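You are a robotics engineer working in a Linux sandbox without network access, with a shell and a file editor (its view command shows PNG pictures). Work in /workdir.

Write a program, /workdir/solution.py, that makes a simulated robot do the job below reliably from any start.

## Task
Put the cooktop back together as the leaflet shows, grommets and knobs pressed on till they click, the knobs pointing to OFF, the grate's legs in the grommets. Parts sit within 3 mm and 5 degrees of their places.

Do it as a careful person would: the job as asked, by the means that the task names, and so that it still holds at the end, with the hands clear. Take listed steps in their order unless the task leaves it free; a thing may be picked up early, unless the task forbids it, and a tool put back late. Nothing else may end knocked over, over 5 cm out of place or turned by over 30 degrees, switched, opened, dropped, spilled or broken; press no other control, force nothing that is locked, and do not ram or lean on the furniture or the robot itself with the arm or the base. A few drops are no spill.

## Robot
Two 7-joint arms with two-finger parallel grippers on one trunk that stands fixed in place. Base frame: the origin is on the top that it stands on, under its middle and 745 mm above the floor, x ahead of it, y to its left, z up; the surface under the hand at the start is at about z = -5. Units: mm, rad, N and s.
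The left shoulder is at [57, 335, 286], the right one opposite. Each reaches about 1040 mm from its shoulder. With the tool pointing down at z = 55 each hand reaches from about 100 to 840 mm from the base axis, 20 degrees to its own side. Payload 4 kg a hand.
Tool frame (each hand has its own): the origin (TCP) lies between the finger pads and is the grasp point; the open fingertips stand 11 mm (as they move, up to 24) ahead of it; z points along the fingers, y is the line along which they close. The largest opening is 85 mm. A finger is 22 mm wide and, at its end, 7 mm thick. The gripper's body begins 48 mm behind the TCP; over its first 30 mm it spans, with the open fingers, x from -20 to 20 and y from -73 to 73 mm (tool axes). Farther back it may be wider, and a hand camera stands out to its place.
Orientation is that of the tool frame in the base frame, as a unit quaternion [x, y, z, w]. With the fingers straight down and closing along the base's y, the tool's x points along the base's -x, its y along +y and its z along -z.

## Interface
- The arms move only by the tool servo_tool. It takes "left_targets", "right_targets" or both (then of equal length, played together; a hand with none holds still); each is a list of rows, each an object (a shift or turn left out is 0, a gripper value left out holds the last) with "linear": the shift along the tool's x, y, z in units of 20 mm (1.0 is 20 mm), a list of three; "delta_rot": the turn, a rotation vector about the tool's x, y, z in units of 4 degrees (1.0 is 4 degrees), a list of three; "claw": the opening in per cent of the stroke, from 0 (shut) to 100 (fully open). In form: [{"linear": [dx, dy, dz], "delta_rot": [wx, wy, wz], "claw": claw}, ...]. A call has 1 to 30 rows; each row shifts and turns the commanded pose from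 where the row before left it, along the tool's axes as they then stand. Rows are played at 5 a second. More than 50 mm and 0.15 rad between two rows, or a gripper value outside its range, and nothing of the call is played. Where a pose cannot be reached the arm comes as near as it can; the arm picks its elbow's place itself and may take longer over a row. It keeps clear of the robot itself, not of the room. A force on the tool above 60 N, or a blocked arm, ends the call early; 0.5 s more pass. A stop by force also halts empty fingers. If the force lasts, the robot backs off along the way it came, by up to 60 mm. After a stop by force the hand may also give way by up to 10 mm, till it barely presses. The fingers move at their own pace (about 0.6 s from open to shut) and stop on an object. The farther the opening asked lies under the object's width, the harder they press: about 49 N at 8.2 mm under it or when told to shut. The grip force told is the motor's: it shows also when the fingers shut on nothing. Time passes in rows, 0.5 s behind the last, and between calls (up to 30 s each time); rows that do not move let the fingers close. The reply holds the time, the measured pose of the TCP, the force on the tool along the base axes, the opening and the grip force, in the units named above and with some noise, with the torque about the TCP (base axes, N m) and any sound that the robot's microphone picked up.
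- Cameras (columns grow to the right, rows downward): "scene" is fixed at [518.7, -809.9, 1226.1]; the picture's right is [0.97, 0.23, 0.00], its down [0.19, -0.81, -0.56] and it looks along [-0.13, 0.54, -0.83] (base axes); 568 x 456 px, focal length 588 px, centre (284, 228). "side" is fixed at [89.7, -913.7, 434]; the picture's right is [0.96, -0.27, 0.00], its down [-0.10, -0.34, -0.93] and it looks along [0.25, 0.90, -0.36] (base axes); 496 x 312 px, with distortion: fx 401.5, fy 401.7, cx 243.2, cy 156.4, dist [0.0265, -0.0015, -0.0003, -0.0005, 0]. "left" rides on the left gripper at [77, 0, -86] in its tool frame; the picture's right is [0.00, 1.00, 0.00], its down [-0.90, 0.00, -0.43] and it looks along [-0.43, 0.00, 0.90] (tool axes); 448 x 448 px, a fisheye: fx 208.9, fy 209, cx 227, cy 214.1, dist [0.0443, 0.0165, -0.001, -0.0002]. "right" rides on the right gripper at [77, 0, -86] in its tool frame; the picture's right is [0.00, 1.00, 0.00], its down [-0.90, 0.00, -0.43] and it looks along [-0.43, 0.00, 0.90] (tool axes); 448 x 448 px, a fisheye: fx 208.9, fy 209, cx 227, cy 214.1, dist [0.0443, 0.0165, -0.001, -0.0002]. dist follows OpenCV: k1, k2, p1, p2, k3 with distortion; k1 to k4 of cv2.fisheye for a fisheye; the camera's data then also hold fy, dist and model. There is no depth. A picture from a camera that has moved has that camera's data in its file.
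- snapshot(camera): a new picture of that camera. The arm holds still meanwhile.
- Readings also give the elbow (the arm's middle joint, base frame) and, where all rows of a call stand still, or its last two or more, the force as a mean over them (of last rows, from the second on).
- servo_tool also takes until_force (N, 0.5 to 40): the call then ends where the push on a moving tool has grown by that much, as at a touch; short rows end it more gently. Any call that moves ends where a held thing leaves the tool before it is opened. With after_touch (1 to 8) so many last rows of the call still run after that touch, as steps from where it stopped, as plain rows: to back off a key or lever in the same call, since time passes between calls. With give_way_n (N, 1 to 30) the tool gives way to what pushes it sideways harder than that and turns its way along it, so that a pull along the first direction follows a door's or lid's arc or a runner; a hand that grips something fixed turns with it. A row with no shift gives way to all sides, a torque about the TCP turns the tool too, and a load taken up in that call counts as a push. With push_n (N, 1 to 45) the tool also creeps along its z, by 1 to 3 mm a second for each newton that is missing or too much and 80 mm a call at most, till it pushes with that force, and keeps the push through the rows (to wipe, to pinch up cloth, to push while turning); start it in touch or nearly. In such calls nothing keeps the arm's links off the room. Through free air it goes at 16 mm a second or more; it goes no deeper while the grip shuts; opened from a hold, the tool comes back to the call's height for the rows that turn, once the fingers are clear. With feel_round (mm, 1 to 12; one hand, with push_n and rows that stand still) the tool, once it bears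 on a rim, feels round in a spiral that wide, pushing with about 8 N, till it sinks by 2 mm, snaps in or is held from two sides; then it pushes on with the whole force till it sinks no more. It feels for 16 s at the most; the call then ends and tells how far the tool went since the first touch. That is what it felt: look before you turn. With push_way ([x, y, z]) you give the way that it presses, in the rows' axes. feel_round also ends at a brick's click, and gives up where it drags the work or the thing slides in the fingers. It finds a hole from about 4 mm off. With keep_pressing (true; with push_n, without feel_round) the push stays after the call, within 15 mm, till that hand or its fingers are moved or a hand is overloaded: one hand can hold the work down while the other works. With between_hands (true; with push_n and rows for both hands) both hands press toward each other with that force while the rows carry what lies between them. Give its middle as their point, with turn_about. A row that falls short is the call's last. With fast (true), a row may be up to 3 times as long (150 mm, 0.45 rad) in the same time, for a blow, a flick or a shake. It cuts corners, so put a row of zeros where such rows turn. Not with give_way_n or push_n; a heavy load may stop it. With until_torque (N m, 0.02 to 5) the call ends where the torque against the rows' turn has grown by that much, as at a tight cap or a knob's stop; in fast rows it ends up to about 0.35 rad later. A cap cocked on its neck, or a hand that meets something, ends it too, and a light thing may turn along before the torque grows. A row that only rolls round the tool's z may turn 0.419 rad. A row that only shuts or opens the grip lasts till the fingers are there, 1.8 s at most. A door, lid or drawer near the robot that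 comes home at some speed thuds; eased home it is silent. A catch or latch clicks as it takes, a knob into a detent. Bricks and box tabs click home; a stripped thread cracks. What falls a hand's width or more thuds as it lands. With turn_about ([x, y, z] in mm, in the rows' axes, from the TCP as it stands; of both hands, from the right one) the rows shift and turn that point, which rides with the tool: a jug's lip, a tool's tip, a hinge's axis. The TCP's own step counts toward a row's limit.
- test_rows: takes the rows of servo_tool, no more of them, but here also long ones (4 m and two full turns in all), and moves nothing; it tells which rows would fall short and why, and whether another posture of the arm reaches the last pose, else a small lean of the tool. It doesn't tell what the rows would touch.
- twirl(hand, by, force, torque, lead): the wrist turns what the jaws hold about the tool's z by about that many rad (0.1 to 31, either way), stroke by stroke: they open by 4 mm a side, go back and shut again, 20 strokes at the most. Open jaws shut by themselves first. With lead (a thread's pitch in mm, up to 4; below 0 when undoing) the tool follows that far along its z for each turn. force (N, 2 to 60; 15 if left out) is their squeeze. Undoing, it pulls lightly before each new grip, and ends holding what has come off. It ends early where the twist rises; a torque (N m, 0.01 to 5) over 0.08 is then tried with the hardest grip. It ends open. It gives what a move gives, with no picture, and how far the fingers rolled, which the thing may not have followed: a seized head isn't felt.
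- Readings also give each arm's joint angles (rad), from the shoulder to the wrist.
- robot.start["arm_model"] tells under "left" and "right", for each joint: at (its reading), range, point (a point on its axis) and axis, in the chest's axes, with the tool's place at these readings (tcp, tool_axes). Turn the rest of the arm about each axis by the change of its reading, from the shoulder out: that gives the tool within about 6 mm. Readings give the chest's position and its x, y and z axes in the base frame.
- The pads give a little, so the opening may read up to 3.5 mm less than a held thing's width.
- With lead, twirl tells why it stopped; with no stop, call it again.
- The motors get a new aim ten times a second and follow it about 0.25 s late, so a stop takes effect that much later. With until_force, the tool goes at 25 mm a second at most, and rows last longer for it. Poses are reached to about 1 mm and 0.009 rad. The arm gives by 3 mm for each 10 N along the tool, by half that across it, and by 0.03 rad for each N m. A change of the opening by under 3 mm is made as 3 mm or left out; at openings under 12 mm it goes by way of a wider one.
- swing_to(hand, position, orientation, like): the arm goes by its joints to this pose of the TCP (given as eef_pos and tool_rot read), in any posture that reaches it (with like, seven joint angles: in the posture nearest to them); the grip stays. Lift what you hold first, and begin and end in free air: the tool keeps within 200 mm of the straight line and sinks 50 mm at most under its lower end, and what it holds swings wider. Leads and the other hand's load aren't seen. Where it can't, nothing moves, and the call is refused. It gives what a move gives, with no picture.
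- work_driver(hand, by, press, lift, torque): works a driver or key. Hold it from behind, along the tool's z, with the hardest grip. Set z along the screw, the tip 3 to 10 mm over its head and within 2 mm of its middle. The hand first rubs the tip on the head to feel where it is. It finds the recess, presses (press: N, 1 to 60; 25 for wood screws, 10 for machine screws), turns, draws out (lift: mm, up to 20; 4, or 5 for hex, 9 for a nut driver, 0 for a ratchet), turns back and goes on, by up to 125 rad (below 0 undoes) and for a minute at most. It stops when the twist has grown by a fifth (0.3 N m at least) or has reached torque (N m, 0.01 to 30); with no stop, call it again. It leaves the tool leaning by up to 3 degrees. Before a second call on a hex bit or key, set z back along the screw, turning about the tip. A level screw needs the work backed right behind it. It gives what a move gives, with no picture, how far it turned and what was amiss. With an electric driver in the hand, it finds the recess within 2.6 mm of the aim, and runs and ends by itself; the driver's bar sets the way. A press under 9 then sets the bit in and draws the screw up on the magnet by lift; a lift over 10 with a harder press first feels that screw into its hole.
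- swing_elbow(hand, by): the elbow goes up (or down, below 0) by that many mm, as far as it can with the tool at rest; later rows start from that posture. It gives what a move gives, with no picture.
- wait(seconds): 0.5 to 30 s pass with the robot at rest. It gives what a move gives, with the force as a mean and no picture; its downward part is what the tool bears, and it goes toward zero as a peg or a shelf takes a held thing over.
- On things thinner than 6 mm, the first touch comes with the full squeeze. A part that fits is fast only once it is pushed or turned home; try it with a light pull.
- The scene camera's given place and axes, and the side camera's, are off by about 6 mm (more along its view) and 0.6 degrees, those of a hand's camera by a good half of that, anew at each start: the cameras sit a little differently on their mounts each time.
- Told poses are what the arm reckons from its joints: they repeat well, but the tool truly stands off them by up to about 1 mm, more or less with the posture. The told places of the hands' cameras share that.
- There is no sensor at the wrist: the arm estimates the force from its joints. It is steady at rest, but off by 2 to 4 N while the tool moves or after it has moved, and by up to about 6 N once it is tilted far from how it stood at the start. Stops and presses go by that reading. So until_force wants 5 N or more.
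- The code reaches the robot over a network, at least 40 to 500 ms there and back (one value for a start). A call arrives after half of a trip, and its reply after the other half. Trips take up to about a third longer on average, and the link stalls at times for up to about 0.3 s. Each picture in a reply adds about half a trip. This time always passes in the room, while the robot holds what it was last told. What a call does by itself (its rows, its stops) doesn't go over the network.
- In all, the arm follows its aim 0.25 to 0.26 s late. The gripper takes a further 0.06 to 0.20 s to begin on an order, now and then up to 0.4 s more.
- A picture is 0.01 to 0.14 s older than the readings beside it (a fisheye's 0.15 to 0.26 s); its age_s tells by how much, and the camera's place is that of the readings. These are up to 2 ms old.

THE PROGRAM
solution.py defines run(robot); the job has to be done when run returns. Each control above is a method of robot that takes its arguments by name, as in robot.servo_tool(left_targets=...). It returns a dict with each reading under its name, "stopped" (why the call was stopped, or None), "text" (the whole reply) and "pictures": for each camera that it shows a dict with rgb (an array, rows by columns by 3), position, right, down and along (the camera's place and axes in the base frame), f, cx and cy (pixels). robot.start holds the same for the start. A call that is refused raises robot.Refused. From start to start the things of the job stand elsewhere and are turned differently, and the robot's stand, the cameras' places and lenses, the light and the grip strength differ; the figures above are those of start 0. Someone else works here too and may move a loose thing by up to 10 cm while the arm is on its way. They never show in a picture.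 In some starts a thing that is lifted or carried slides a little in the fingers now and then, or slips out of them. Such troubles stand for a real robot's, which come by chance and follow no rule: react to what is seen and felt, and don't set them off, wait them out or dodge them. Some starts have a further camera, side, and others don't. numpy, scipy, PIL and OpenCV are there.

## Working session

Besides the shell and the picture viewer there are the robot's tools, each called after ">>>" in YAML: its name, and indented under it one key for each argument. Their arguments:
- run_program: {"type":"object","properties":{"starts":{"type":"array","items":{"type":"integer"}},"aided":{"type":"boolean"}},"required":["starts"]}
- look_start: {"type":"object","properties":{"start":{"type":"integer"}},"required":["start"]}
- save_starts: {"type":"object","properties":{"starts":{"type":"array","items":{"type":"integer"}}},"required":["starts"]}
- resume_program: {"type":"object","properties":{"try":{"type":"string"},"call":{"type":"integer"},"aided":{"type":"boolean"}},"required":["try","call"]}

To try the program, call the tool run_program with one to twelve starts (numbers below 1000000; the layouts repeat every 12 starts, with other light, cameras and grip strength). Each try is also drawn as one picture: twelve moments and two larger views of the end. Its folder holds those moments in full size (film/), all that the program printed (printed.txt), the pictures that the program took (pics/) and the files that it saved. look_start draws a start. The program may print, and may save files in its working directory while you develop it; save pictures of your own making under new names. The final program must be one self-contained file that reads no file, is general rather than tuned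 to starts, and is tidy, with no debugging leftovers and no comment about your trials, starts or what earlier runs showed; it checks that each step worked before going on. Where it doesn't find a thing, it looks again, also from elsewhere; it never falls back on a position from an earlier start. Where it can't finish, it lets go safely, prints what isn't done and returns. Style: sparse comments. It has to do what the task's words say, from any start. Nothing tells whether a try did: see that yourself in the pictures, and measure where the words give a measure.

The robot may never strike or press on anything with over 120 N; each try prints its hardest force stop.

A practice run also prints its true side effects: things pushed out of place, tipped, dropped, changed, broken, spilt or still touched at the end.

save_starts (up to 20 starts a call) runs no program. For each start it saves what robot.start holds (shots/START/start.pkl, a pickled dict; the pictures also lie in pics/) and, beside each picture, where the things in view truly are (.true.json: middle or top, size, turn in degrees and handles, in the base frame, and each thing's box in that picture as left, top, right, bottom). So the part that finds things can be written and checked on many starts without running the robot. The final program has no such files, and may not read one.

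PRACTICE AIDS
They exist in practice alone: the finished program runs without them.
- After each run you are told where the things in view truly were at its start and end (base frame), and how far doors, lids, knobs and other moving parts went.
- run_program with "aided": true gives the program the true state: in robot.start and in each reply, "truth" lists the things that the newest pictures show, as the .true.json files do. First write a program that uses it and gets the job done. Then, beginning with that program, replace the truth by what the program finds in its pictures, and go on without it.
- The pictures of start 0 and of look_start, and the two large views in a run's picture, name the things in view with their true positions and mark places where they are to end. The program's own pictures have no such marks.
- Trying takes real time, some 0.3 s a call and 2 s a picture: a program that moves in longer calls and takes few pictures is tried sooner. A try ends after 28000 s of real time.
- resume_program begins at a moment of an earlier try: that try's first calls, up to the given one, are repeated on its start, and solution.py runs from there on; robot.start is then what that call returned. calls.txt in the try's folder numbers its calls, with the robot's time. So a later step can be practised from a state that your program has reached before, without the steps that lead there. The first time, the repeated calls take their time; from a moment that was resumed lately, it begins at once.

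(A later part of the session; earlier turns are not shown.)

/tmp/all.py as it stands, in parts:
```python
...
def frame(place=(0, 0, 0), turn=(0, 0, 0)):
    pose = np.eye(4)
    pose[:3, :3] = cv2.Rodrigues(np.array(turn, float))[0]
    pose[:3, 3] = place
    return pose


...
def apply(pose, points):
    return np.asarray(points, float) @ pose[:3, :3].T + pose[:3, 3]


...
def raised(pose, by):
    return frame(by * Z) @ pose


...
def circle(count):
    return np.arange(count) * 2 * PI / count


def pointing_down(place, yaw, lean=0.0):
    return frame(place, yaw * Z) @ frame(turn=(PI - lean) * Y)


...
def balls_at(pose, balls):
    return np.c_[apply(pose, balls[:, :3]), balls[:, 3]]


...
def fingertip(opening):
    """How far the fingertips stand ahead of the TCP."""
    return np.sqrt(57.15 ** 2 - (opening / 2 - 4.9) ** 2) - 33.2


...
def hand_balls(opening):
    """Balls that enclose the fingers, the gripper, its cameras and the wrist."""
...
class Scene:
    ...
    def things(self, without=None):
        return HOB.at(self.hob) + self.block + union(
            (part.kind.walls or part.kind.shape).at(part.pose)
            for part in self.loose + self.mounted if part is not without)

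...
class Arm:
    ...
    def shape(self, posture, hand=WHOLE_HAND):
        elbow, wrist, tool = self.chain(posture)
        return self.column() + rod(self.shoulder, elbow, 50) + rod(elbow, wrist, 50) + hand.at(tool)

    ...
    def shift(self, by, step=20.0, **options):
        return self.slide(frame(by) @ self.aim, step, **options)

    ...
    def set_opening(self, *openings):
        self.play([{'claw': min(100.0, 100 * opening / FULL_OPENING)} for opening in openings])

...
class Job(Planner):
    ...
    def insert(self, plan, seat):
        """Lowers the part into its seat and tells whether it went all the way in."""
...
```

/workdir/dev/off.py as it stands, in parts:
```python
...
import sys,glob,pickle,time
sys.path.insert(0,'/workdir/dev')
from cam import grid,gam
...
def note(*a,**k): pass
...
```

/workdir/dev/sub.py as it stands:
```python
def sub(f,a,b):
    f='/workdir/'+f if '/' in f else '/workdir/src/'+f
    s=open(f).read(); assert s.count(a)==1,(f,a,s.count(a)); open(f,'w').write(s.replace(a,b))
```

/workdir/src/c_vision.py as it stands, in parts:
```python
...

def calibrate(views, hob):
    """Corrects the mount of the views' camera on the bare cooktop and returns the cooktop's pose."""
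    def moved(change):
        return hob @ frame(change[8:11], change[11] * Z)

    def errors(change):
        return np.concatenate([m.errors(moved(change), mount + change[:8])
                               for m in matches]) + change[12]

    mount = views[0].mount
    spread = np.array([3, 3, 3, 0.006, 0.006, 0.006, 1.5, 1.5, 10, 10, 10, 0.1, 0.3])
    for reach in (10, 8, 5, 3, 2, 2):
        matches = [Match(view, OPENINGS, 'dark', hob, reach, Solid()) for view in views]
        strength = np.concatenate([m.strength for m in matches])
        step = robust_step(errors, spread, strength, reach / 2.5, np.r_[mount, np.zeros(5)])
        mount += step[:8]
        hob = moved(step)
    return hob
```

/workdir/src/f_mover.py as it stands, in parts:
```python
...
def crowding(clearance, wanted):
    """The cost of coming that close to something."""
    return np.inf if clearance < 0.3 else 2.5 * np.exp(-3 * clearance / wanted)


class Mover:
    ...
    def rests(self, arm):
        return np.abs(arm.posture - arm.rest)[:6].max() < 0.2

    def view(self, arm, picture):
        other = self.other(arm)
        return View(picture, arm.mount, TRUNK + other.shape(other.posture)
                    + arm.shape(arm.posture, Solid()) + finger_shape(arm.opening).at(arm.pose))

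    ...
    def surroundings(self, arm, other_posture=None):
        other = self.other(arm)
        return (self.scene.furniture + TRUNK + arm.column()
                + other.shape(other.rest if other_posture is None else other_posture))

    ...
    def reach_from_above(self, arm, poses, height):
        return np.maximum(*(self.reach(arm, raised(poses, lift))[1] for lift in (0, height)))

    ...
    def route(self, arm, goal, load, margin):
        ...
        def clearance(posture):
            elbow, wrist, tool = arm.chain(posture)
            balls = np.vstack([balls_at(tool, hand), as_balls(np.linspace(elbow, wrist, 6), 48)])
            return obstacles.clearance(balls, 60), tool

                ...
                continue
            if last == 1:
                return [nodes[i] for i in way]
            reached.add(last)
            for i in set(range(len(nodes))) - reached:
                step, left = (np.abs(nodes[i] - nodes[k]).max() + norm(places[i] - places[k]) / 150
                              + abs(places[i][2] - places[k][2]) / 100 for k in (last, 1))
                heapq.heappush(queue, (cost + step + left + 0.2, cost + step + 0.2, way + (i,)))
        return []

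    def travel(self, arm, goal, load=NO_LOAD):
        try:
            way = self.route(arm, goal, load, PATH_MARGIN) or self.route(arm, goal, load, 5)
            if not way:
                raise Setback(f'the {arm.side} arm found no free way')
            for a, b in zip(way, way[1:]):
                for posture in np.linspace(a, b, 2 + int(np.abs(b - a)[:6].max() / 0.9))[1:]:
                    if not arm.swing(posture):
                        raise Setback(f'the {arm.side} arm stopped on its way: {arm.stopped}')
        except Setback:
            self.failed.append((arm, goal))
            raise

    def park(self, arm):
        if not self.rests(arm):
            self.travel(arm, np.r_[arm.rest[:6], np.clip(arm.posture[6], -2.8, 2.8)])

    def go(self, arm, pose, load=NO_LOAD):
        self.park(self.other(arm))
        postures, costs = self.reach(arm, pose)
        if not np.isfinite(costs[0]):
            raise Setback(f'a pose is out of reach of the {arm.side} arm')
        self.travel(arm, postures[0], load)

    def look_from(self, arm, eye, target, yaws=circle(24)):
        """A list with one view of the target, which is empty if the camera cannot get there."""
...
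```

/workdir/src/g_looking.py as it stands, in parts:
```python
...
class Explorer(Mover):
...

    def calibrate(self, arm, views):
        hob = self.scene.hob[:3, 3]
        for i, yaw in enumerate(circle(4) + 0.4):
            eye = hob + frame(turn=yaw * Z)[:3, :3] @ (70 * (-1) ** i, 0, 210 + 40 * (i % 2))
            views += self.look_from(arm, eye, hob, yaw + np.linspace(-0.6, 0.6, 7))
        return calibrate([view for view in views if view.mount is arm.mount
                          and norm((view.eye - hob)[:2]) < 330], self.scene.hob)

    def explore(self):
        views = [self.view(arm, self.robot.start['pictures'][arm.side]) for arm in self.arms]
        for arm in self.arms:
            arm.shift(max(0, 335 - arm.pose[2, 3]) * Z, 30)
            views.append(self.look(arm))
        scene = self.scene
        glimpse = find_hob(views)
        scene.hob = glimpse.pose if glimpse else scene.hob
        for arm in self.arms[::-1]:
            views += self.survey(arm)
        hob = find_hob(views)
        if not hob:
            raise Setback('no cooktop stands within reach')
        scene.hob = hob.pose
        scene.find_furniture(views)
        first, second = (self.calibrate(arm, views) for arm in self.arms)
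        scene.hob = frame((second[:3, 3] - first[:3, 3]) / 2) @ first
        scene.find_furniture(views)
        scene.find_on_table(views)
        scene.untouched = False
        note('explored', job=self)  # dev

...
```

```bash
cd /workdir && cat src/d_finding.py
```

```text
# ---------------------------------------------------------------- finding things

def median_of_seen(stack):
    stack = np.sort(stack, axis=0)
    count = np.isfinite(stack).sum(0, keepdims=True)
    return sum(np.take_along_axis(stack, i, 0)[0] for i in ((count - 1) // 2, count // 2)) / 2


class Map:
    """The edges that the views agree on in a level plane, as complex gradients."""

    def __init__(self, views, middle, size, screens=Solid(), pitch=2.5):
        self.pitch, self.shape = pitch, [int(side / pitch / 6) * 6 for side in size]
        self.corner = np.array(middle) - np.r_[self.shape, 0] * pitch / 2
        points = self.corner + pitch * np.dstack([*np.indices(self.shape), np.zeros(self.shape)])
        coarse, stack = points[1::3, 1::3], []
        for view in views:
            seen = view.shows(coarse.reshape(-1, 3), screens).reshape(coarse.shape[:2])
            seen &= unit(view.eye - coarse)[..., 2] > 0.55
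            if seen.any():
                seen = np.kron(seen, np.ones((3, 3), bool))
                tones = sample(np.dstack([view.tones['dark'], view.tones['grey']]),
                               view.project(points))
                tones[..., 0] = 0.6 * np.log(np.maximum(tones[..., 0], 0) + 0.08)
                tones -= np.percentile(tones[seen], 65, axis=0)
                stack.append(np.where(seen[..., None], tones, np.nan))
        tones = median_of_seen(np.array(stack or [np.zeros((*self.shape, 2))]))
        slopes = [cv2.GaussianBlur(np.nan_to_num(np.gradient(tones, axis=i)), (0, 0), 1.0)
                  for i in (0, 1)]
        slopes = slopes[0] + 1j * slopes[1]
        slopes /= np.abs(slopes) + 0.05
        dark, grey = (np.fft.fft2(slopes[..., i]) for i in (0, 1))
        self.spectra = {'dark': dark, 'bright': -dark, 'grey': grey, 'warm': -grey,
                        'any': np.fft.fft2((slopes ** 2 / (np.abs(slopes) + 1e-6)).sum(-1))}

    def cells(self, offsets):
        return tuple((np.round(offsets[:, :2] / self.pitch).astype(int) % self.shape).T)

    def response(self, points, outward, tone):
        """How well an outline matches, for each cell that its origin may lie on."""
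        kernel, directions = np.zeros(self.shape, complex), unit(outward[:, :2]) @ (1, 1j)
        np.add.at(kernel, self.cells(points), directions ** (2 if tone == 'any' else 1))
        return np.fft.ifft2(self.spectra[tone] * np.fft.fft2(kernel).conj()).real / len(points)

    def search(self, layers, yaws, count=1, apart=12.0):
        """The poses in the plane at which layers of (shape, tone) match best."""
        outlines = [(*shape.outline(3000 * Z, 3), tone) for shape, tone in layers]
        best, best_yaw = np.zeros(self.shape), np.zeros(self.shape)
        for yaw in yaws:
            turn = frame(turn=yaw * Z)
            score = np.mean([self.response(apply(turn, points), apply(turn, outward), tone)
                             for points, outward, tone in outlines], axis=0)
            best_yaw[score > best] = yaw
            best = np.maximum(best, score)
        poses = []
        while len(poses) < count and best.max() > 0.1:
            i, j = np.unravel_index(best.argmax(), best.shape)
            poses.append(frame(self.corner + self.pitch * np.array([i, j, 0]), best_yaw[i, j] * Z))
            cv2.circle(best, (int(j), int(i)), int(apart / self.pitch), 0, -1)
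        return poses


def best_of(fits, least=0.0):
    return max((f for f in fits if f.score > least), key=lambda f: f.score, default=None)


def find_hob(views):
    plane = Map(views, (*WORK_MIDDLE, PLATE_HEIGHT - 5), WORK_SIZE, pitch=5)
    guesses = plane.search([(WELLS, 'dark'), (HOB_CASE, 'grey')], circle(72), count=3, apart=30)
    found = best_of((fit([(OPENINGS, 'dark')], guess, views, LEVEL, (8, 6, 4, 3))
                     for guess in guesses), 0.28)
    if not found:
        return None

    def redness(pose):
        marks = apply(pose, (OFF_MARKS[:, None] + np.mgrid[-6:7:2, -6:7:2, :1].T.reshape(-1, 3))
                      .reshape(-1, 3))
        colours = [sample(v.rgb, v.project(marks))[v.shows(marks)] for v in views]
        return sum((c @ (1, -2, 1)).max(initial=0) for c in colours)

    found.pose = max((found.pose, found.pose @ frame(turn=PI * Z)), key=redness)
    return found


def nearest_views(views, place, screens, count=5):
    """The nearest views that show a place from different directions."""
    chosen = []
    for view in sorted(views, key=lambda v: norm(v.eye - place)):
        way = unit(view.eye - place)
        if (way[2] > 0.5 and len(chosen) < count
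                and all(norm(way - unit(other.eye - place)) > 0.1 for other in chosen)
                and view.shows(place[None], screens)[0]):
            chosen.append(view)
    return chosen


def tumbled_poses(kind, tone, views, place, span, screens):
    """For each tilt, the likeliest poses of a part that lies within a span of a place."""
    def cast(eye, points):
        return eye + (points - eye) * (eye[2] - place[2]) / (eye[2] - points[:, 2:])

    spots = place + np.mgrid[-span:span:1.5, -span:span:1.5, -6:22:2].reshape(3, -1).T
    planes = [Map([view], place, [2 * (span + kind.radius) + 50] * 2, screens, 1.5) for view in views]
    cells = [plane.cells(cast(view.eye, spots) - plane.corner) for view, plane in zip(views, planes)]
    for tilt in np.linspace(0, PI, 11):
        found = []
        for yaw, spin in itertools.product(circle(1 + round(16 * np.sin(tilt))),
                                           (0, PI / 2) if kind is KNOB else (0,)):
            pose = frame(place, yaw * Z) @ frame(turn=tilt * X) @ frame(-kind.height / 2 * Z, spin * Z)
            score = 0
            for view, plane, at in zip(views, planes, cells):
                points, outward = kind.shape.at(pose).outline(view.eye, 3)
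                score = score + plane.response(cast(view.eye, points) - place, outward, tone)[at]
            found.append((score.max(), frame(spots[score.argmax()] - place) @ pose))
        yield from (pose for _, pose in sorted(found, key=lambda f: f[0])[-2:])


def turned_to_pointer(pose, views):
    """Turns a knob's pose about its axis until the pointer lies on the white stripe."""
    stripes = np.array([[(x, y, 27) for y in range(6, 15, 2)] for x in (-4.5, 0, 4.5)])

    def contrast(trial):
        light = np.array([sample(v.tones['dark'], v.project(apply(trial, stripes))) for v in views])
        return (light[:, 1] - np.maximum(light[:, 0], light[:, 2])).mean()

    return max((pose @ frame(turn=yaw * Z) for yaw in circle(90)), key=contrast)


class Scene:
    """Where everything stands."""

    def __init__(self, robot_base):
        self.robot_base = robot_base
        self.hob = frame((*WORK_MIDDLE, PLATE_HEIGHT))
        self.untouched = True
        self.loose, self.mounted, self.found_empty = [], [], []
        self.leaflet = self.block = self.off_table = Solid()
        self.furniture = NOT_YET_SEEN

    @property
    def level(self):
        return self.hob[2, 3] - PLATE_HEIGHT

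    def parts(self, without=None):
        return union(part.solid for part in self.loose + self.mounted if part is not without)

    def things(self, without=None):
        return HOB.at(self.hob) + self.block + union(
            (part.kind.walls or part.kind.shape).at(part.pose)
            for part in self.loose + self.mounted if part is not without)

    def loose_parts(self, kind):
        """The loose parts of a kind; any that lies on the cooktop has to go first."""
        parts = [part for part in self.loose if part.kind is kind]
        return [part for part in parts if self.over(HOB_CASE, part.middle)] or parts

    def over(self, solid, place):
        return solid.at(self.hob).covers(place + 100 * Z, place[None])[0]

    def table(self):
        return TABLE.at(frame(self.level * Z))

    def screens(self, height):
        """What may hide a thing at that height."""
        return self.leaflet + (HOB_CASE.at(self.hob) if height < self.hob[2, 3] - 10 else Solid())

    def missing(self):
        return (Counter(kind for kind, _ in STEPS)
                - Counter(part.kind for part in self.loose + self.mounted))

    def find_furniture(self, views):
        def plane(screens, height=0, pitch=5):
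            return Map(views, (*WORK_MIDDLE, self.level + height), WORK_SIZE,
                       (case + screens).grown(4), pitch)

        case = HOB_CASE.at(self.hob)
        corners = plane(Solid()).search([(TABLE_CORNER, 'warm'), (TABLE_CORNER, 'bright')],
                                        np.arange(-16, 16, 0.5) * DEG)
        if not corners:
            raise Setback('the edges of the table were not seen')
        self.off_table = OFF_TABLE.at(corners[0])
        guesses = plane(self.off_table).search([(LEAFLET_FOOT, 'grey')],
                                               np.arange(-30, 30, 1.5) * DEG, 3, 30)
        leaflet = best_of((fit([(LEAFLET_SHEET, 'grey')], guess, views, FLAT, (10, 6, 4, 3), case)
                           for guess in guesses), 0.15)
        if not leaflet:
            raise Setback('the leaflet was not seen')
        self.leaflet = LEAFLET.at(leaflet.pose)
        self.furniture = self.leaflet.grown(4) + WALL_AND_COUNTER.at(corners[0])
        guesses = plane(self.off_table + self.leaflet, 13, 2.5).search(BLOCK_LOOKS, circle(72)[:36], 3)
        block = best_of((fit(BLOCK_LOOKS, raised(guess, -13), views, FLAT, (3, 2, 2))
                         for guess in guesses), 0.25)
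        self.block = BLOCK.at(block.pose) if block else Solid()
        note('furniture', corner=corners[0], leaflet=leaflet, block=block)  # dev

    def fit_hob(self, guess, views, clutter=Solid(), pivot=None):
        grommets = union(part.solid for part in self.mounted if part.kind is GROMMET)
        others = union(part.solid for part in self.mounted if part.kind is not GROMMET)
        clutter = (clutter + others.at(guess @ inv(self.hob))).grown(1.5)
        return fit([(OPENINGS + grommets.at(inv(self.hob)), 'dark')], guess, views,
                   BARELY, (4, 3, 2, 2), clutter, pivot)

    def move_hob(self, pose):
        for part in self.mounted:
            part.pose = pose @ inv(self.hob) @ part.pose
        self.hob = pose

    def shows_seated(self, part, views, tolerance):
        if not views:
            return False
        found = fit([(shape, 'any') for shape, _ in part.kind.looks()], part.pose, views, FLAT, (2, 2))
        note('mounted', part=part, found=found)  # dev
        return found.score > 0.35 and gap(found.pose, part.pose) < tolerance

    def layers(self, part):
        """On the plate nothing bright stands out, and in a well nothing dark."""
        layers = part.kind.looks(part.pose)
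        if self.over(HOB_CASE if part.kind.shiny else WELLS, part.middle):
            return [(shape, 'any') for shape, _ in layers]
        return layers

    def refit(self, part, views, freedom=FLAT, reaches=(5, 3, 2)):
        screens = self.screens(part.middle[2])
        if part.kind is not GRATE:
            views = nearest_views(views, part.middle, screens)
        if not views:
            return Fit(part.pose, 0, 0)
        clutter, pose, layers = screens, part.pose, self.layers(part)
        if not self.over(HOB_CASE, part.middle):
            clutter += self.parts(part).grown(1.5)
        if part.kind is KNOB and pose[2, 2] > 0.8:
            pose = fit(layers[:1], pose, views, freedom, reaches, clutter).pose
            pose, reaches = turned_to_pointer(pose, views), (2, 2)
        found = fit(layers, pose, views, freedom, reaches, clutter)
        if part.kind.turns > 2 and part.stands:
            found.pose = found.pose @ frame(turn=-turn_of(inv(pose) @ found.pose) * Z)
        return found

    def floor_under(self, place):
        if self.over(HOB_CASE, place):
            return np.r_[place[:2], self.hob[2, 3] - 9 * self.over(WELLS, place)]
        return np.r_[place[:2], self.level]

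    def unlikeliness(self, part):
        """How much better than usual a part has to fit to be believed in this pose."""
        kind, tilt = part.kind, tilt_of(part.pose) / DEG
        doubt = (tilt > 0.5) * (0.15 if self.untouched and tilt > 40 else 0.04)
        if kind is GRATE:
            return doubt
        rise = part.solid.lowest() - self.floor_under(part.middle)[2]
        room = (self.things(part) + self.robot_base).clearance(as_balls([part.middle], 0), 100)
        if room < 1 or rise > 45 or tilt > max(kind.tilts) + 70:
            return 1
        if rise > 3 or min(abs(tilt - stable) for stable in kind.tilts) > 25:
            doubt += 0.05 if room < kind.radius + 8 else 0.2
        if kind is GROMMET and self.over(HUBS, part.middle):
            doubt += 0.3
        return (doubt + 0.1 * max(-rise - 2, 0)
                + 0.05 * sum(norm(part.middle - place) < 15 for place in self.found_empty))

    def settle(self, part, views):
        """Finds out how a part rests near its present place, and how well that fits."""
        def consider(poses, freedom, reaches=(5, 3, 2), handicap=0.0):
            for pose in poses:
                part.pose = pose
                found = self.refit(part, views, freedom, reaches)
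                part.pose = found.pose
                doubt = self.unlikeliness(part) + handicap + 0.05 * (freedom is FREE and part.stands)
                if found.trust - doubt > best.score:
                    best.pose, best.score = found.pose, found.trust - doubt

        kind, floor, best = part.kind, self.floor_under(part.middle), Fit(part.pose, -np.inf, 0)
        consider([part.pose], FLAT)
        consider([kind.resting(floor, yaw, tilt) for tilt in kind.tilts if kind.waist
                  for yaw in circle(8 if tilt % 180 else 1)], FLAT)
        consider([kind.resting(floor)], LEVEL, handicap=0.05)
        if kind is GRATE and best.score < 0.8:
            for moves in (GRATE_TIPPINGS, GRATE_LOOKALIKES):
                consider(best.pose @ moves, FREE, (10, 6, 4, 2))
        elif kind is not GRATE and best.score < 0.85:
            part.pose = kind.resting(floor, 0, 180)
            screens, span = self.screens(floor[2]), 45 if self.over(HOB_CASE, floor) else 15
            near = nearest_views(views, part.middle, screens, 4)
            if len(near) > 1:
                consider(tumbled_poses(kind, self.layers(part)[0][1], near, part.middle, span, screens),
                         FREE, (3, 2, 2))
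                consider([best.pose @ frame(2 * kind.waist * Z, PI * X)], FREE)
        for _ in range(2):
            consider([best.pose], FREE)
        part.pose = best.pose
        return best.score

    def forget_moved(self, views):
        """Drops the parts that are no longer where they were, and returns them."""
        fits = {part: self.refit(part, views) for part in self.loose}
        gone = [part for part, found in fits.items() if found.seen > 0.7 and found.score < 0.35]
        self.loose = [part for part in self.loose if part not in gone]
        self.found_empty += [part.middle for part in gone]
        return gone

    def guesses(self, views, floor, middle, size):
        planes = {}
        for kind, count in self.missing().items():
            height = BAR_HEIGHT if kind is GRATE else kind.height if kind.shiny else 12
            if height not in planes:
                planes[height] = Map(views, (*middle[:2], floor + height), size,
                                     self.screens(floor).grown(2)
                                     + self.off_table.at(frame((floor + height - self.level) * Z)))
            yaws = circle(144)[:72] if kind is GRATE else [0]
            for pose in planes[height].search(kind.looks()[:1], yaws, count + 4, 1.2 * kind.radius):
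                yield Part(kind, raised(pose, -height))

    def is_new(self, part):
        return part.kind in self.missing() and all(
            norm(part.middle - other.middle) > 0.7 * (part.kind.radius + other.kind.radius)
            for other in self.loose + [p for p in self.mounted if p.kind is part.kind or p.kind.clicks]
            if GRATE not in (part.kind, other.kind))

    def adopt(self, guesses, views):
        """Takes the guesses that fit best as the missing parts, the plain cases first."""
        scores = {}
        for part in sorted(guesses, key=lambda guess: -self.refit(guess, views).trust):
            if self.is_new(part):
                scores[part] = self.settle(part, views)
                if scores[part] > 0.8 and self.is_new(part):
                    self.loose.append(part)
        for part in sorted(scores, key=scores.get, reverse=True):
            if scores[part] > 0.52 and self.is_new(part):
                self.loose.append(part)
            note('candidate', part=part, score=scores[part], taken=part in self.loose)  # dev

    def find_on_table(self, views):
        self.adopt(self.guesses(views, self.level, WORK_MIDDLE, WORK_SIZE), views)

    def find_near(self, views, place):
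        guesses = [*self.guesses(views, self.level, place, (600, 600))]
        if norm(place - self.hob[:3, 3]) < 300:
            spots = apply(self.hob, np.mgrid[-140:141:70, -105:60:78, :1].reshape(3, -1).T)
            guesses += self.guesses(views, self.hob[2, 3], self.hob[:3, 3], (500, 500))
            guesses += [Part(kind, frame(spot)) for kind in self.missing() if kind.waist for spot in spots]
        self.adopt(guesses, views)
```

```bash
cd /workdir && cat > /tmp/e1.py <<'EOF'
import sys; sys.path.insert(0,'/workdir/dev')
from sub import sub
sub('f_mover.py','''        return []


@@''','''        return []

    def touch(self, place, start, part=None):
        """Lowers closed fingers onto a place; returns the arm and how far above the place it touched."""
        poses = np.array([pointing_down(place, yaw, 0.26 * side) @ frame((-10 * side, 0, -fingertip(0)))
                          for side in (0, -1, 1) for yaw in circle(24)])
        costs = []
        for arm in self.arms:
            obstacles = self.surroundings(arm) + self.scene.things(part)
            room = [obstacles.clearance(balls_at(raised(pose, 5), hand_balls(0))) for pose in poses]
            costs.append(self.reach_from_above(arm, poses, 65) + self.rests(arm)
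                         + 12 * np.abs(poses[:, 2, 0]) + [crowding(r, 15) for r in room])
        side, best = np.unravel_index(np.argmin(costs), np.shape(costs))
        arm, goal = self.arms[side], poses[best]
        arm.set_opening(0)
        self.go(arm, raised(goal, start))
        arm.sounds = ''
        arm.shift(-(start + 7) * Z, 1.2, until_force=7)
        return arm, arm.pose[2, 3] - goal[2, 3]


''')
sub('c_vision.py','def calibrate(views, hob):','def calibrate(views, hob, height_doubt):')
sub('c_vision.py','1.5, 1.5, 10, 10, 10, 0.1, 0.3])','1.5, 1.5, 10, 10, height_doubt, 0.1, 0.3])')
sub('g_looking.py','''    def calibrate(self, arm, views):
        hob = self.scene.hob[:3, 3]
        for i, yaw in enumerate(circle(4) + 0.4):
            eye = hob + frame(turn=yaw * Z)[:3, :3] @ (70 * (-1) ** i, 0, 210 + 40 * (i % 2))
            views += self.look_from(arm, eye, hob, yaw + np.linspace(-0.6, 0.6, 7))
        return calibrate([view for view in views if view.mount is arm.mount
                          and norm((view.eye - hob)[:2]) < 330], self.scene.hob)
''','''    def measure_hob(self, views):
        """Calibrates both cameras on the bare cooktop, whose height is felt with the fingers."""
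        def calibrated(guess, height_doubt):
            first, second = (calibrate([view for view in near if view.mount is arm.mount],
                                       guess, height_doubt) for arm in self.arms)
            return frame((second[:3, 3] - first[:3, 3]) / 2) @ first

        scene, middle = self.scene, self.scene.hob[:3, 3]
        for arm, (i, yaw) in itertools.product(self.arms, enumerate(circle(4) + 0.4)):
            eye = middle + frame(turn=yaw * Z)[:3, :3] @ (70 * (-1) ** i, 0, 210 + 40 * (i % 2))
            views += self.look_from(arm, eye, middle, yaw + np.linspace(-0.6, 0.6, 7))
        near = [view for view in views if norm((view.eye - middle)[:2]) < 330]
        scene.hob = calibrated(scene.hob, 10)
        arm, height = self.touch(apply(scene.hob, (0, -40, 0)), 18)
        note('touched', arm=arm, height=height)  # dev
        arm.shift(40 * Z, 8)
        if abs(height) < 5:
            scene.hob = calibrated(raised(scene.hob, height), 1e-3)
''')
sub('g_looking.py','''        first, second = (self.calibrate(arm, views) for arm in self.arms)
        scene.hob = frame((second[:3, 3] - first[:3, 3]) / 2) @ first
''','''        self.measure_hob(views)
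''')
EOF
python /tmp/e1.py; grep -n "calibrate" dev/*.py | head -20; ./build.sh; cat dev/lg.sh dev/ev.sh; ls; ls runs 2>/dev/null | tail -3
```

```text
dev/cases.py:11:        r=os.path.basename(f);arms,V,hob=calibrated(r);done=0;L=open(f+'/log.txt').read().splitlines();last=-9
dev/off.py:26:def calibrated(folder):
dev/off.py:29:        H.append(calibrate([v for v in first+views if v.n<=70 and v.side==a.side and norm(v.eye[:2]-hob[:2,3])<330],hob))
dev/survey_test.py:4:    n=int(r.split('start')[1]);arms,V,hob=calibrated(r);T=[t for k,v in V.items() if k<75 for t in v.truth];out=[r]
dev/t.py:4:arms,V,hob=calibrated('020_start29');w=[V[k] for k in sorted(V) if 453<k][:1]
1732 solution.py
#!/bin/sh
# lg.sh run from to
awk -v a=$2 -v b=$3 '$1>=a && $1<=b' /workdir/runs/$1/log.txt | sed -E 's/ +/ /g; s/\[ /[/g; s/(snap)+/snap/; s/; the commanded pose is now the measured one//; s/stopped in row ([0-9]+) \((left|right) hand\):/st\1/; s/\[-?0\. -?0\. -?0\.\]//' | cut -c1-${4:-170}
#!/bin/sh
# events of runs
for r in "$@"; do echo "## $r"; dev/lg.sh $r 71 99999 ${W:-150} | grep -E '!!|>>|down|candidate.*TAKEN' | grep -v "is assembled" | sed -E 's/Setback with the //; s/stopped \((left|right) hand\)://'; done
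__pycache__
build.sh
dev
pics
runs
shots
solution.py
src
start0
view
020_start44
020_start45
021_start35
```

```bash
cd /workdir && sed -i 's/<330\],hob))/<330],hob,10))/' dev/off.py && sed -n 20,35p dev/off.py
```

```text
    first=[mk(s,start['pictures'][s],start) for s in arms]
    views=[mk(c,p,r) for c,p,r,t in log]
    for v,l in zip(views,log): v.truth=l[3]
    return arms,first,views
def note(*a,**k): pass
NAMES={'grate grommet':GROMMET,'drip ring':RING,'large burner crown':LARGE_CROWN,'small burner crown':SMALL_CROWN,'large burner cap':LARGE_CAP,'small burner cap':SMALL_CAP,'gas knob':KNOB,'pan grate':GRATE}
def calibrated(folder):
    arms,first,views=rec(folder); hob=find_hob(first+views[:12]).pose; H=[]
    for a in arms.values():
        H.append(calibrate([v for v in first+views if v.n<=70 and v.side==a.side and norm(v.eye[:2]-hob[:2,3])<330],hob,10))
    return arms,{v.n:v for v in views},H[0]
def crop(v,c,size,layers=(),pose=None,px=330,g=.6):
    d=unit(np.array(c,float)-v.eye);u=unit(np.cross(v.told[:3,1],d));w=np.cross(d,u)
    a=(np.arange(px)+.5)/px*size-size/2
    im=gam(np.clip(sample(v.rgb,v.project(c+a[None,:,None]*u+a[:,None,None]*w)),0,255),g).copy()
    for sh,tone in layers:
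```

>>> run_program:
  starts: [35,36,43,33,48,49,50,51,52,53]
  aided: true

```text
start 35: the program ran to its end; ended at 815 s after 478 calls; force stops 0; side effects: none; picture: runs/022_start35/film.png
truly, at the start (base frame, mm): cooktop middle [352.0, 74.0, 27.0], turned -87.0 degrees; drip ring middle [225.0, -341.0, 8.0], turned -88.0 degrees; large burner crown middle [113.0, -209.0, 11.0], turned 8.0 degrees; large burner cap middle [175.0, -74.0, 5.0], turned -160.0 degrees; drip ring middle [393.0, -268.0, 8.0], turned -130.0 degrees; small burner crown middle [536.0, -213.0, 11.0], turned -171.0 degrees; small burner cap middle [600.0, -241.0, 5.0], turned 89.0 degrees; pan grate middle [445.0, 524.0, 21.0], turned -70.0 degrees; gas knob middle [125.0, 101.0, 12.0], turned -10.0 degrees; gas knob middle [130.0, 40.0, 12.0], turned -51.0 degrees; grate grommet middle [60.0, 200.0, 7.0], turned -118.0 degrees; grate grommet middle [241.0, 290.0, 7.0], turned -180.0 degrees; grate grommet middle [222.0, 363.0, 7.0], turned -22.0 degrees; grate grommet middle [614.0, 351.0, 7.0], turned 119.0 degrees; grommet block middle [430.0, 302.0, 5.0], turned -86.0 degrees; leaflet middle [596.0, 59.0, 131.0], turned -86.0 degrees
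truly, at the end (base frame, mm): cooktop middle [352.0, 74.0, 27.0], turned -87.0 degrees; drip ring middle [383.0, -10.0, 44.0], turned 2.0 degrees; large burner crown middle [372.0, 160.0, 55.0], turned 52.0 degrees; large burner cap middle [372.0, 160.0, 69.0], turned -141.0 degrees; drip ring middle [373.0, 160.0, 44.0], turned -53.0 degrees; small burner crown middle [382.0, -10.0, 55.0], turned 163.0 degrees; small burner cap middle [382.0, -10.0, 69.0], turned -163.0 degrees; pan grate middle [376.0, 75.0, 68.0], turned -87.0 degrees; gas knob middle [269.0, -16.0, 58.0], turned -87.0 degrees; gas knob middle [259.0, 154.0, 58.0], turned -87.0 degrees; grate grommet middle [313.0, -84.0, 45.0], turned -52.0 degrees; grate grommet middle [296.0, 226.0, 45.0], turned -76.0 degrees; grate grommet middle [441.0, 234.0, 45.0], turned 117.0 degrees
ALL SEATED
0 setbacks; The cooktop is assembled. cpu 53 real 801

start 36: the program ran to its end; ended at 803 s after 511 calls; force stops 0; side effects: none; picture: runs/022_start36/film.png
truly, at the start (base frame, mm): cooktop middle [307.0, 27.0, 27.0], turned -86.0 degrees; drip ring middle [237.0, -352.0, 8.0], turned 156.0 degrees; large burner crown middle [67.0, -76.0, 11.0], turned -172.0 degrees; large burner cap middle [381.0, -230.0, 5.0], turned -146.0 degrees; drip ring middle [406.0, -376.0, 8.0], turned -52.0 degrees; small burner crown middle [122.0, -221.0, 11.0], turned -73.0 degrees; small burner cap middle [624.0, -294.0, 5.0], turned 116.0 degrees; pan grate middle [379.0, 490.0, 20.0], turned -78.0 degrees; gas knob middle [223.0, 297.0, 11.0], turned 19.0 degrees; gas knob middle [133.0, 247.0, 11.0], turned 17.0 degrees; grate grommet middle [139.0, 135.0, 7.0], turned 159.0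 degrees; grate grommet middle [136.0, 347.0, 7.0], turned 87.0 degrees; grate grommet middle [443.0, 232.0, 7.0], turned -64.0 degrees; grate grommet middle [541.0, 250.0, 7.0], turned 63.0 degrees; grommet block middle [397.0, 271.0, 4.0], turned -86.0 degrees; leaflet middle [609.0, -22.0, 130.0], turned -87.0 degrees
truly, at the end (base frame, mm): cooktop middle [307.0, 27.0, 27.0], turned -86.0 degrees; drip ring middle [337.0, -55.0, 44.0], turned 145.0 degrees; large burner crown middle [327.0, 114.0, 55.0], turned -63.0 degrees; large burner cap middle [327.0, 114.0, 69.0], turned -123.0 degrees; drip ring middle [328.0, 115.0, 44.0], turned 27.0 degrees; small burner crown middle [337.0, -56.0, 55.0], turned -100.0 degrees; small burner cap middle [337.0, -55.0, 69.0], turned 164.0 degrees; pan grate middle [332.0, 29.0, 67.0], turned -87.0 degrees; gas knob middle [225.0, -63.0, 57.0], turned -87.0 degrees; gas knob middle [214.0, 107.0, 57.0], turned -87.0 degrees; grate grommet middle [250.0, 179.0, 45.0], turned -156.0 degrees; grate grommet middle [269.0, -130.0, 45.0], turned -91.0 degrees; grate grommet middle [414.0, -121.0, 45.0], turned -94.0 degrees; grate grommet middle [395.0, 188.0, 45.0], turned 51.0 degrees
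ALL SEATED
4 setbacks; The cooktop is assembled. cpu 58 real 781

start 43: the program ran to its end; ended at 970 s after 551 calls; force stops 0; side effects: none; picture: runs/022_start43/film.png
truly, at the start (base frame, mm): cooktop middle [343.0, 169.0, 26.0], turned -96.0 degrees; drip ring middle [207.0, -182.0, 7.0], turned 36.0 degrees; large burner crown middle [300.0, -64.0, 10.0], turned 92.0 degrees; large burner cap middle [39.0, 130.0, 4.0], turned -119.0 degrees; drip ring middle [364.0, -239.0, 7.0], turned -17.0 degrees; small burner crown middle [395.0, -80.0, 10.0], turned 149.0 degrees; small burner cap middle [514.0, -148.0, 4.0], turned 153.0 degrees; pan grate middle [575.0, 552.0, 20.0], turned 177.0 degrees; gas knob middle [163.0, 113.0, 11.0], turned 96.0 degrees; gas knob middle [194.0, 358.0, 11.0], turned 24.0 degrees; grate grommet middle [259.0, 521.0, 6.0], turned 17.0 degrees; grate grommet middle [251.0, 601.0, 6.0], turned -135.0 degrees; grate grommet middle [508.0, 433.0, 6.0], turned 83.0 degrees; grate grommet middle [494.0, 215.0, 6.0], turned 22.0 degrees; grommet block middle [473.0, 394.0, 4.0], turned -96.0 degrees; leaflet middle [625.0, 124.0, 130.0], turned -100.0 degrees
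truly, at the end (base frame, mm): cooktop middle [343.0, 164.0, 26.0], turned -95.0 degrees; drip ring middle [377.0, 245.0, 43.0], turned 88.0 degrees; large burner crown middle [376.0, 246.0, 54.0], turned -154.0 degrees; large burner cap middle [376.0, 246.0, 68.0], turned -65.0 degrees; drip ring middle [360.0, 76.0, 43.0], turned 8.0 degrees; small burner crown middle [360.0, 77.0, 54.0], turned 174.0 degrees; small burner cap middle [359.0, 77.0, 68.0], turned -168.0 degrees; pan grate middle [369.0, 161.0, 67.0], turned 84.0 degrees; gas knob middle [264.0, 257.0, 57.0], turned -96.0 degrees; gas knob middle [247.0, 88.0, 57.0], turned -96.0 degrees; grate grommet middle [425.0, 0.0, 44.0], turned -66.0 degrees; grate grommet middle [311.0, 323.0, 44.0], turned 176.0 degrees; grate grommet middle [455.0, 309.0, 44.0], turned 76.0 degrees; grate grommet middle [281.0, 14.0, 44.0], turned 50.0 degrees
ALL SEATED
1 setbacks; The cooktop is assembled. cpu 118 real 1056

start 33: the program ran to its end; ended at 65 s after 41 calls; force stops 0; side effects: none; picture: runs/022_start33/film.png
truly, at the start (base frame, mm): cooktop middle [774.0, -311.0, -141.0], turned 91.0 degrees; drip ring middle [336.0, -279.0, -160.0], turned 69.0 degrees; large burner crown middle [475.0, -188.0, -157.0], turned -102.0 degrees; large burner cap middle [562.0, -448.0, -163.0], turned -52.0 degrees; drip ring middle [424.0, -565.0, -160.0], turned -130.0 degrees; small burner crown middle [570.0, -332.0, -157.0], turned 90.0 degrees; small burner cap middle [473.0, -386.0, -163.0], turned 158.0 degrees; pan grate middle [1209.0, -294.0, -148.0], turned 80.0 degrees; gas knob middle [931.0, -405.0, -157.0], turned 72.0 degrees; gas knob middle [943.0, -285.0,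 -157.0], turned -129.0 degrees; grate grommet middle [977.0, -494.0, -161.0], turned 81.0 degrees; grate grommet middle [860.0, -527.0, -161.0], turned 175.0 degrees; grate grommet middle [937.0, -542.0, -161.0], turned -176.0 degrees; grate grommet middle [939.0, -463.0, -161.0], turned -17.0 degrees
truly, at the end (base frame, mm): cooktop middle [774.0, -311.0, -141.0], turned 91.0 degrees; drip ring middle [336.0, -279.0, -160.0], turned 69.0 degrees; large burner crown middle [475.0, -188.0, -157.0], turned -102.0 degrees; large burner cap middle [562.0, -448.0, -163.0], turned -52.0 degrees; drip ring middle [424.0, -565.0, -160.0], turned -130.0 degrees; small burner crown middle [570.0, -332.0, -157.0], turned 90.0 degrees; small burner cap middle [473.0, -386.0, -163.0], turned 158.0 degrees; pan grate middle [1209.0, -294.0, -148.0], turned 80.0 degrees; gas knob middle [931.0, -405.0, -157.0], turned 72.0 degrees; gas knob middle [943.0, -285.0, -157.0], turned -129.0 degrees; grate grommet middle [977.0, -494.0, -161.0], turned 81.0 degrees; grate grommet middle [860.0, -527.0, -161.0], turned 175.0 degrees; grate grommet middle [937.0, -542.0, -161.0], turned -176.0 degrees; grate grommet middle [939.0, -463.0, -161.0], turned -17.0 degrees
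0 setbacks; Stopped: no cooktop stands within reach. Not mounted: grommet, grommet cpu 2 real 42

start 48: the program ran to its end; ended at 953 s after 543 calls; force stops 0; side effects: none; picture: runs/022_start48/film.png
truly, at the start (base frame, mm): cooktop middle [307.0, 27.0, 28.0], turned -86.0 degrees; drip ring middle [237.0, -352.0, 9.0], turned 156.0 degrees; large burner crown middle [67.0, -76.0, 12.0], turned -172.0 degrees; large burner cap middle [381.0, -230.0, 6.0], turned -146.0 degrees; drip ring middle [406.0, -376.0, 9.0], turned -52.0 degrees; small burner crown middle [122.0, -221.0, 12.0], turned -73.0 degrees; small burner cap middle [624.0, -294.0, 6.0], turned 116.0 degrees; pan grate middle [379.0, 490.0, 21.0], turned -78.0 degrees; gas knob middle [223.0, 297.0, 12.0], turned 19.0 degrees; gas knob middle [133.0, 247.0, 12.0], turned 17.0 degrees; grate grommet middle [139.0, 135.0, 8.0], turned 159.0 degrees; grate grommet middle [136.0, 347.0, 8.0], turned 87.0 degrees; grate grommet middle [443.0, 232.0, 8.0], turned -64.0 degrees; grate grommet middle [541.0, 250.0, 8.0], turned 63.0 degrees; leaflet middle [609.0, -22.0, 131.0], turned -87.0 degrees; grommet block middle [397.0, 271.0, 5.0], turned -86.0 degrees
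truly, at the end (base frame, mm): cooktop middle [307.0, 27.0, 28.0], turned -86.0 degrees; drip ring middle [328.0, 113.0, 45.0], turned -124.0 degrees; large burner crown middle [327.0, 114.0, 56.0], turned -63.0 degrees; large burner cap middle [327.0, 114.0, 70.0], turned -132.0 degrees; drip ring middle [337.0, -57.0, 45.0], turned -4.0 degrees; small burner crown middle [338.0, -56.0, 56.0], turned -70.0 degrees; small burner cap middle [337.0, -56.0, 70.0], turned 179.0 degrees; pan grate middle [333.0, 29.0, 68.0], turned -86.0 degrees; gas knob middle [225.0, -63.0, 58.0], turned -86.0 degrees; gas knob middle [214.0, 107.0, 58.0], turned -87.0 degrees; grate grommet middle [250.0, 179.0, 46.0], turned -168.0 degrees; grate grommet middle [269.0, -130.0, 46.0], turned -93.0 degrees; grate grommet middle [414.0, -121.0, 46.0], turned -93.0 degrees; grate grommet middle [395.0, 188.0, 46.0], turned 69.0 degrees
ALL SEATED
4 setbacks; The cooktop is assembled. cpu 70 real 938

start 49: the program ran to its end; ended at 902 s after 503 calls; force stops 0; side effects: none; picture: runs/022_start49/film.png
truly, at the start (base frame, mm): cooktop middle [344.0, 13.0, 28.0], turned -86.0 degrees; drip ring middle [260.0, -372.0, 9.0], turned 165.0 degrees; large burner crown middle [170.0, -81.0, 12.0], turned -66.0 degrees; large burner cap middle [302.0, -224.0, 6.0], turned 3.0 degrees; drip ring middle [429.0, -269.0, 9.0], turned -113.0 degrees; small burner crown middle [528.0, -451.0, 12.0], turned -167.0 degrees; small burner cap middle [575.0, -300.0, 6.0], turned -123.0 degrees; pan grate middle [391.0, 499.0, 21.0], turned -89.0 degrees; gas knob middle [133.0, 83.0, 12.0], turned 151.0 degrees; gas knob middle [486.0, 124.0, 12.0], turned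 93.0 degrees; grate grommet middle [153.0, 321.0, 8.0], turned 6.0 degrees; grate grommet middle [190.0, 98.0, 8.0], turned -41.0 degrees; grate grommet middle [457.0, 228.0, 8.0], turned 25.0 degrees; grate grommet middle [553.0, 331.0, 8.0], turned 113.0 degrees; leaflet middle [622.0, 31.0, 131.0], turned -86.0 degrees; grommet block middle [434.0, 257.0, 5.0], turned -86.0 degrees
truly, at the end (base frame, mm): cooktop middle [344.0, 13.0, 28.0], turned -86.0 degrees; drip ring middle [374.0, -70.0, 45.0], turned -147.0 degrees; large burner crown middle [364.0, 100.0, 56.0], turned -78.0 degrees; large burner cap middle [364.0, 100.0, 70.0], turned 59.0 degrees; drip ring middle [364.0, 99.0, 45.0], turned -50.0 degrees; small burner crown middle [374.0, -70.0, 56.0], turned -119.0 degrees; small burner cap middle [375.0, -71.0, 70.0], turned -89.0 degrees; pan grate middle [369.0, 15.0, 68.0], turned -87.0 degrees; gas knob middle [251.0, 93.0, 58.0], turned -86.0 degrees; gas knob middle [261.0, -77.0, 58.0], turned -86.0 degrees; grate grommet middle [306.0, -144.0, 46.0], turned 58.0 degrees; grate grommet middle [432.0, 174.0, 46.0], turned 19.0 degrees; grate grommet middle [287.0, 165.0, 46.0], turned -4.0 degrees; grate grommet middle [451.0, -135.0, 46.0], turned 71.0 degrees
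ALL SEATED
1 setbacks; The cooktop is assembled. cpu 54 real 899

start 50: the program ran to its end; ended at 1155 s after 583 calls; force stops 0; side effects: none; picture: runs/022_start50/film.png
truly, at the start (base frame, mm): cooktop middle [284.0, 86.0, 21.0], turned -178.0 degrees; drip ring middle [300.0, -299.0, 2.0], turned 106.0 degrees; large burner crown middle [136.0, -162.0, 5.0], turned -76.0 degrees; large burner cap middle [221.0, -117.0, -1.0], turned -101.0 degrees; drip ring middle [472.0, -330.0, 2.0], turned 143.0 degrees; small burner crown middle [455.0, -102.0, 5.0], turned -113.0 degrees; small burner cap middle [496.0, -186.0, -1.0], turned -44.0 degrees; pan grate middle [245.0, 528.0, 15.0], turned -17.0 degrees; gas knob middle [214.0, 339.0, 6.0], turned 106.0 degrees; gas knob middle [264.0, 250.0, 6.0], turned -14.0 degrees; grate grommet middle [141.0, 249.0, 1.0], turned -81.0 degrees; grate grommet middle [389.0, 295.0, 1.0], turned 8.0 degrees; grate grommet middle [505.0, 456.0, 1.0], turned 88.0 degrees; grate grommet middle [507.0, 411.0, 1.0], turned 69.0 degrees; grommet block middle [420.0, 355.0, -1.0], turned -89.0 degrees; leaflet middle [610.0, 117.0, 125.0], turned -89.0 degrees
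truly, at the end (base frame, mm): cooktop middle [284.0, 87.0, 21.0], turned -178.0 degrees; drip ring middle [369.0, 66.0, 38.0], turned 138.0 degrees; large burner crown middle [369.0, 66.0, 49.0], turned -164.0 degrees; large burner cap middle [370.0, 66.0, 63.0], turned -98.0 degrees; drip ring middle [199.0, 59.0, 38.0], turned -159.0 degrees; small burner crown middle [199.0, 59.0, 49.0], turned -80.0 degrees; small burner cap middle [199.0, 59.0, 63.0], turned 3.0 degrees; pan grate middle [285.0, 62.0, 62.0], turned -178.0 degrees; gas knob middle [195.0, 172.0, 52.0], turned -177.0 degrees; gas knob middle [365.0, 179.0, 52.0], turned -177.0 degrees; grate grommet middle [443.0, -3.0, 39.0], turned -35.0 degrees; grate grommet middle [437.0, 141.0, 39.0], turned 71.0 degrees; grate grommet middle [127.0, 128.0, 39.0], turned 18.0 degrees
[('grommet', [127.0, 128.0, 39.0], 0)]
3 setbacks; The cooktop is assembled. cpu 66 real 1132

start 51: the program ran to its end; ended at 751 s after 496 calls; force stops 0; side effects: none; picture: runs/022_start51/film.png
truly, at the start (base frame, mm): cooktop middle [346.0, 219.0, 22.0], turned -96.0 degrees; drip ring middle [163.0, -184.0, 3.0], turned 121.0 degrees; large burner crown middle [152.0, 76.0, 6.0], turned -16.0 degrees; large burner cap middle [456.0, -79.0, 0.0], turned -36.0 degrees; drip ring middle [501.0, -226.0, 3.0], turned 138.0 degrees; small burner crown middle [618.0, -38.0, 6.0], turned 31.0 degrees; small burner cap middle [354.0, -39.0, 0.0], turned -10.0 degrees; pan grate middle [253.0, 633.0, 16.0], turned 167.0 degrees; gas knob middle [172.0, 197.0, 7.0], turned -5.0 degrees; gas knob middle [486.0, 544.0, 7.0], turned -168.0 degrees; grate grommet middle [163.0, 441.0, 2.0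], turned 34.0 degrees; grate grommet middle [145.0, 398.0, 2.0], turned 24.0 degrees; grate grommet middle [603.0, 552.0, 2.0], turned 87.0 degrees; grate grommet middle [545.0, 533.0, 2.0], turned -175.0 degrees; grommet block middle [429.0, 465.0, 0.0], turned -89.0 degrees; leaflet middle [614.0, 223.0, 126.0], turned -91.0 degrees
truly, at the end (base frame, mm): cooktop middle [346.0, 219.0, 22.0], turned -96.0 degrees; drip ring middle [380.0, 300.0, 39.0], turned -170.0 degrees; large burner crown middle [380.0, 301.0, 50.0], turned 51.0 degrees; large burner cap middle [380.0, 302.0, 64.0], turned 3.0 degrees; drip ring middle [361.0, 131.0, 39.0], turned 115.0 degrees; small burner crown middle [362.0, 132.0, 50.0], turned 174.0 degrees; small burner cap middle [362.0, 132.0, 64.0], turned -1.0 degrees; pan grate middle [371.0, 216.0, 63.0], turned 84.0 degrees; gas knob middle [249.0, 144.0, 53.0], turned -97.0 degrees; gas knob middle [268.0, 313.0, 53.0], turned -96.0 degrees; grate grommet middle [316.0, 378.0, 41.0], turned 61.0 degrees; grate grommet middle [282.0, 70.0, 41.0], turned 29.0 degrees; grate grommet middle [426.0, 54.0, 41.0], turned 31.0 degrees; grate grommet middle [460.0, 362.0, 41.0], turned 161.0 degrees
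ALL SEATED
0 setbacks; The cooktop is assembled. cpu 58 real 778

start 52: the program ran to its end; ended at 739 s after 468 calls; force stops 0; side effects: none; picture: runs/022_start52/film.png
truly, at the start (base frame, mm): cooktop middle [344.0, 133.0, 27.0], turned -100.0 degrees; drip ring middle [137.0, -165.0, 8.0], turned -92.0 degrees; large burner crown middle [257.0, -231.0, 11.0], turned 122.0 degrees; large burner cap middle [114.0, 45.0, 5.0], turned 35.0 degrees; drip ring middle [477.0, -300.0, 8.0], turned 42.0 degrees; small burner crown middle [572.0, -161.0, 11.0], turned 165.0 degrees; small burner cap middle [280.0, -105.0, 5.0], turned 54.0 degrees; pan grate middle [537.0, 625.0, 20.0], turned -148.0 degrees; gas knob middle [134.0, 183.0, 11.0], turned -37.0 degrees; gas knob middle [266.0, 428.0, 11.0], turned 127.0 degrees; grate grommet middle [499.0, 355.0, 7.0], turned 58.0 degrees; grate grommet middle [312.0, 541.0, 7.0], turned -41.0 degrees; grate grommet middle [607.0, 417.0, 7.0], turned -142.0 degrees; grate grommet middle [395.0, 352.0, 7.0], turned 97.0 degrees; grommet block middle [470.0, 400.0, 4.0], turned -95.0 degrees; leaflet middle [640.0, 139.0, 130.0], turned -95.0 degrees
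truly, at the end (base frame, mm): cooktop middle [344.0, 133.0, 27.0], turned -100.0 degrees; drip ring middle [384.0, 212.0, 44.0], turned -28.0 degrees; large burner crown middle [384.0, 212.0, 55.0], turned 172.0 degrees; large burner cap middle [384.0, 212.0, 69.0], turned 40.0 degrees; drip ring middle [353.0, 44.0, 44.0], turned -15.0 degrees; small burner crown middle [353.0, 45.0, 55.0], turned 125.0 degrees; small burner cap middle [353.0, 45.0, 69.0], turned 74.0 degrees; pan grate middle [368.0, 129.0, 67.0], turned 80.0 degrees; gas knob middle [272.0, 233.0, 57.0], turned -100.0 degrees; gas knob middle [242.0, 65.0, 57.0], turned -100.0 degrees; grate grommet middle [412.0, -37.0, 45.0], turned 11.0 degrees; grate grommet middle [269.0, -11.0, 45.0], turned -152.0 degrees; grate grommet middle [325.0, 294.0, 45.0], turned -175.0 degrees; grate grommet middle [468.0, 268.0, 45.0], turned 89.0 degrees
ALL SEATED
0 setbacks; The cooktop is assembled. cpu 73 real 798

start 53: the program ran to its end; ended at 867 s after 542 calls; force stops 0; side effects: none; picture: runs/022_start53/film.png
truly, at the start (base frame, mm): cooktop middle [311.0, 10.0, 22.0], turned -94.0 degrees; drip ring middle [203.0, -406.0, 3.0], turned -105.0 degrees; large burner crown middle [106.0, -122.0, 6.0], turned 72.0 degrees; large burner cap middle [184.0, -280.0, 0.0], turned 114.0 degrees; drip ring middle [397.0, -292.0, 3.0], turned 95.0 degrees; small burner crown middle [390.0, -414.0, 6.0], turned 92.0 degrees; small burner cap middle [528.0, -304.0, 0.0], turned -1.0 degrees; pan grate middle [385.0, 476.0, 15.0], turned -35.0 degrees; gas knob middle [86.0, 25.0, 6.0], turned 35.0 degrees; gas knob middle [166.0, 210.0, 6.0], turned -95.0 degrees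; grate grommet middle [474.0, 226.0, 2.0], turned 180.0 degrees; grate grommet middle [99.0, 174.0, 2.0], turned 22.0 degrees; grate grommet middle [285.0, 281.0, 2.0], turned 21.0 degrees; grate grommet middle [470.0, 93.0, 2.0], turned -95.0 degrees; leaflet middle [598.0, -44.0, 125.0], turned -92.0 degrees; grommet block middle [335.0, 258.0, -1.0], turned -70.0 degrees
truly, at the end (base frame, mm): cooktop middle [311.0, 10.0, 22.0], turned -94.0 degrees; drip ring middle [330.0, -77.0, 39.0], turned -3.0 degrees; large burner crown middle [341.0, 93.0, 50.0], turned 99.0 degrees; large burner cap middle [341.0, 94.0, 64.0], turned 155.0 degrees; drip ring middle [342.0, 93.0, 39.0], turned 151.0 degrees; small burner crown middle [330.0, -76.0, 50.0], turned 163.0 degrees; small burner cap middle [330.0, -76.0, 64.0], turned 55.0 degrees; pan grate middle [335.0, 9.0, 62.0], turned -94.0 degrees; gas knob middle [217.0, -69.0, 52.0], turned -94.0 degrees; gas knob middle [228.0, 100.0, 52.0], turned -94.0 degrees; grate grommet middle [418.0, 158.0, 40.0], turned 154.0 degrees; grate grommet middle [273.0, 168.0, 40.0], turned 81.0 degrees; grate grommet middle [253.0, -142.0, 40.0], turned -118.0 degrees; grate grommet middle [398.0, -151.0, 40.0], turned -67.0 degrees
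ALL SEATED
0 setbacks; The cooktop is assembled. cpu 71 real 897
```

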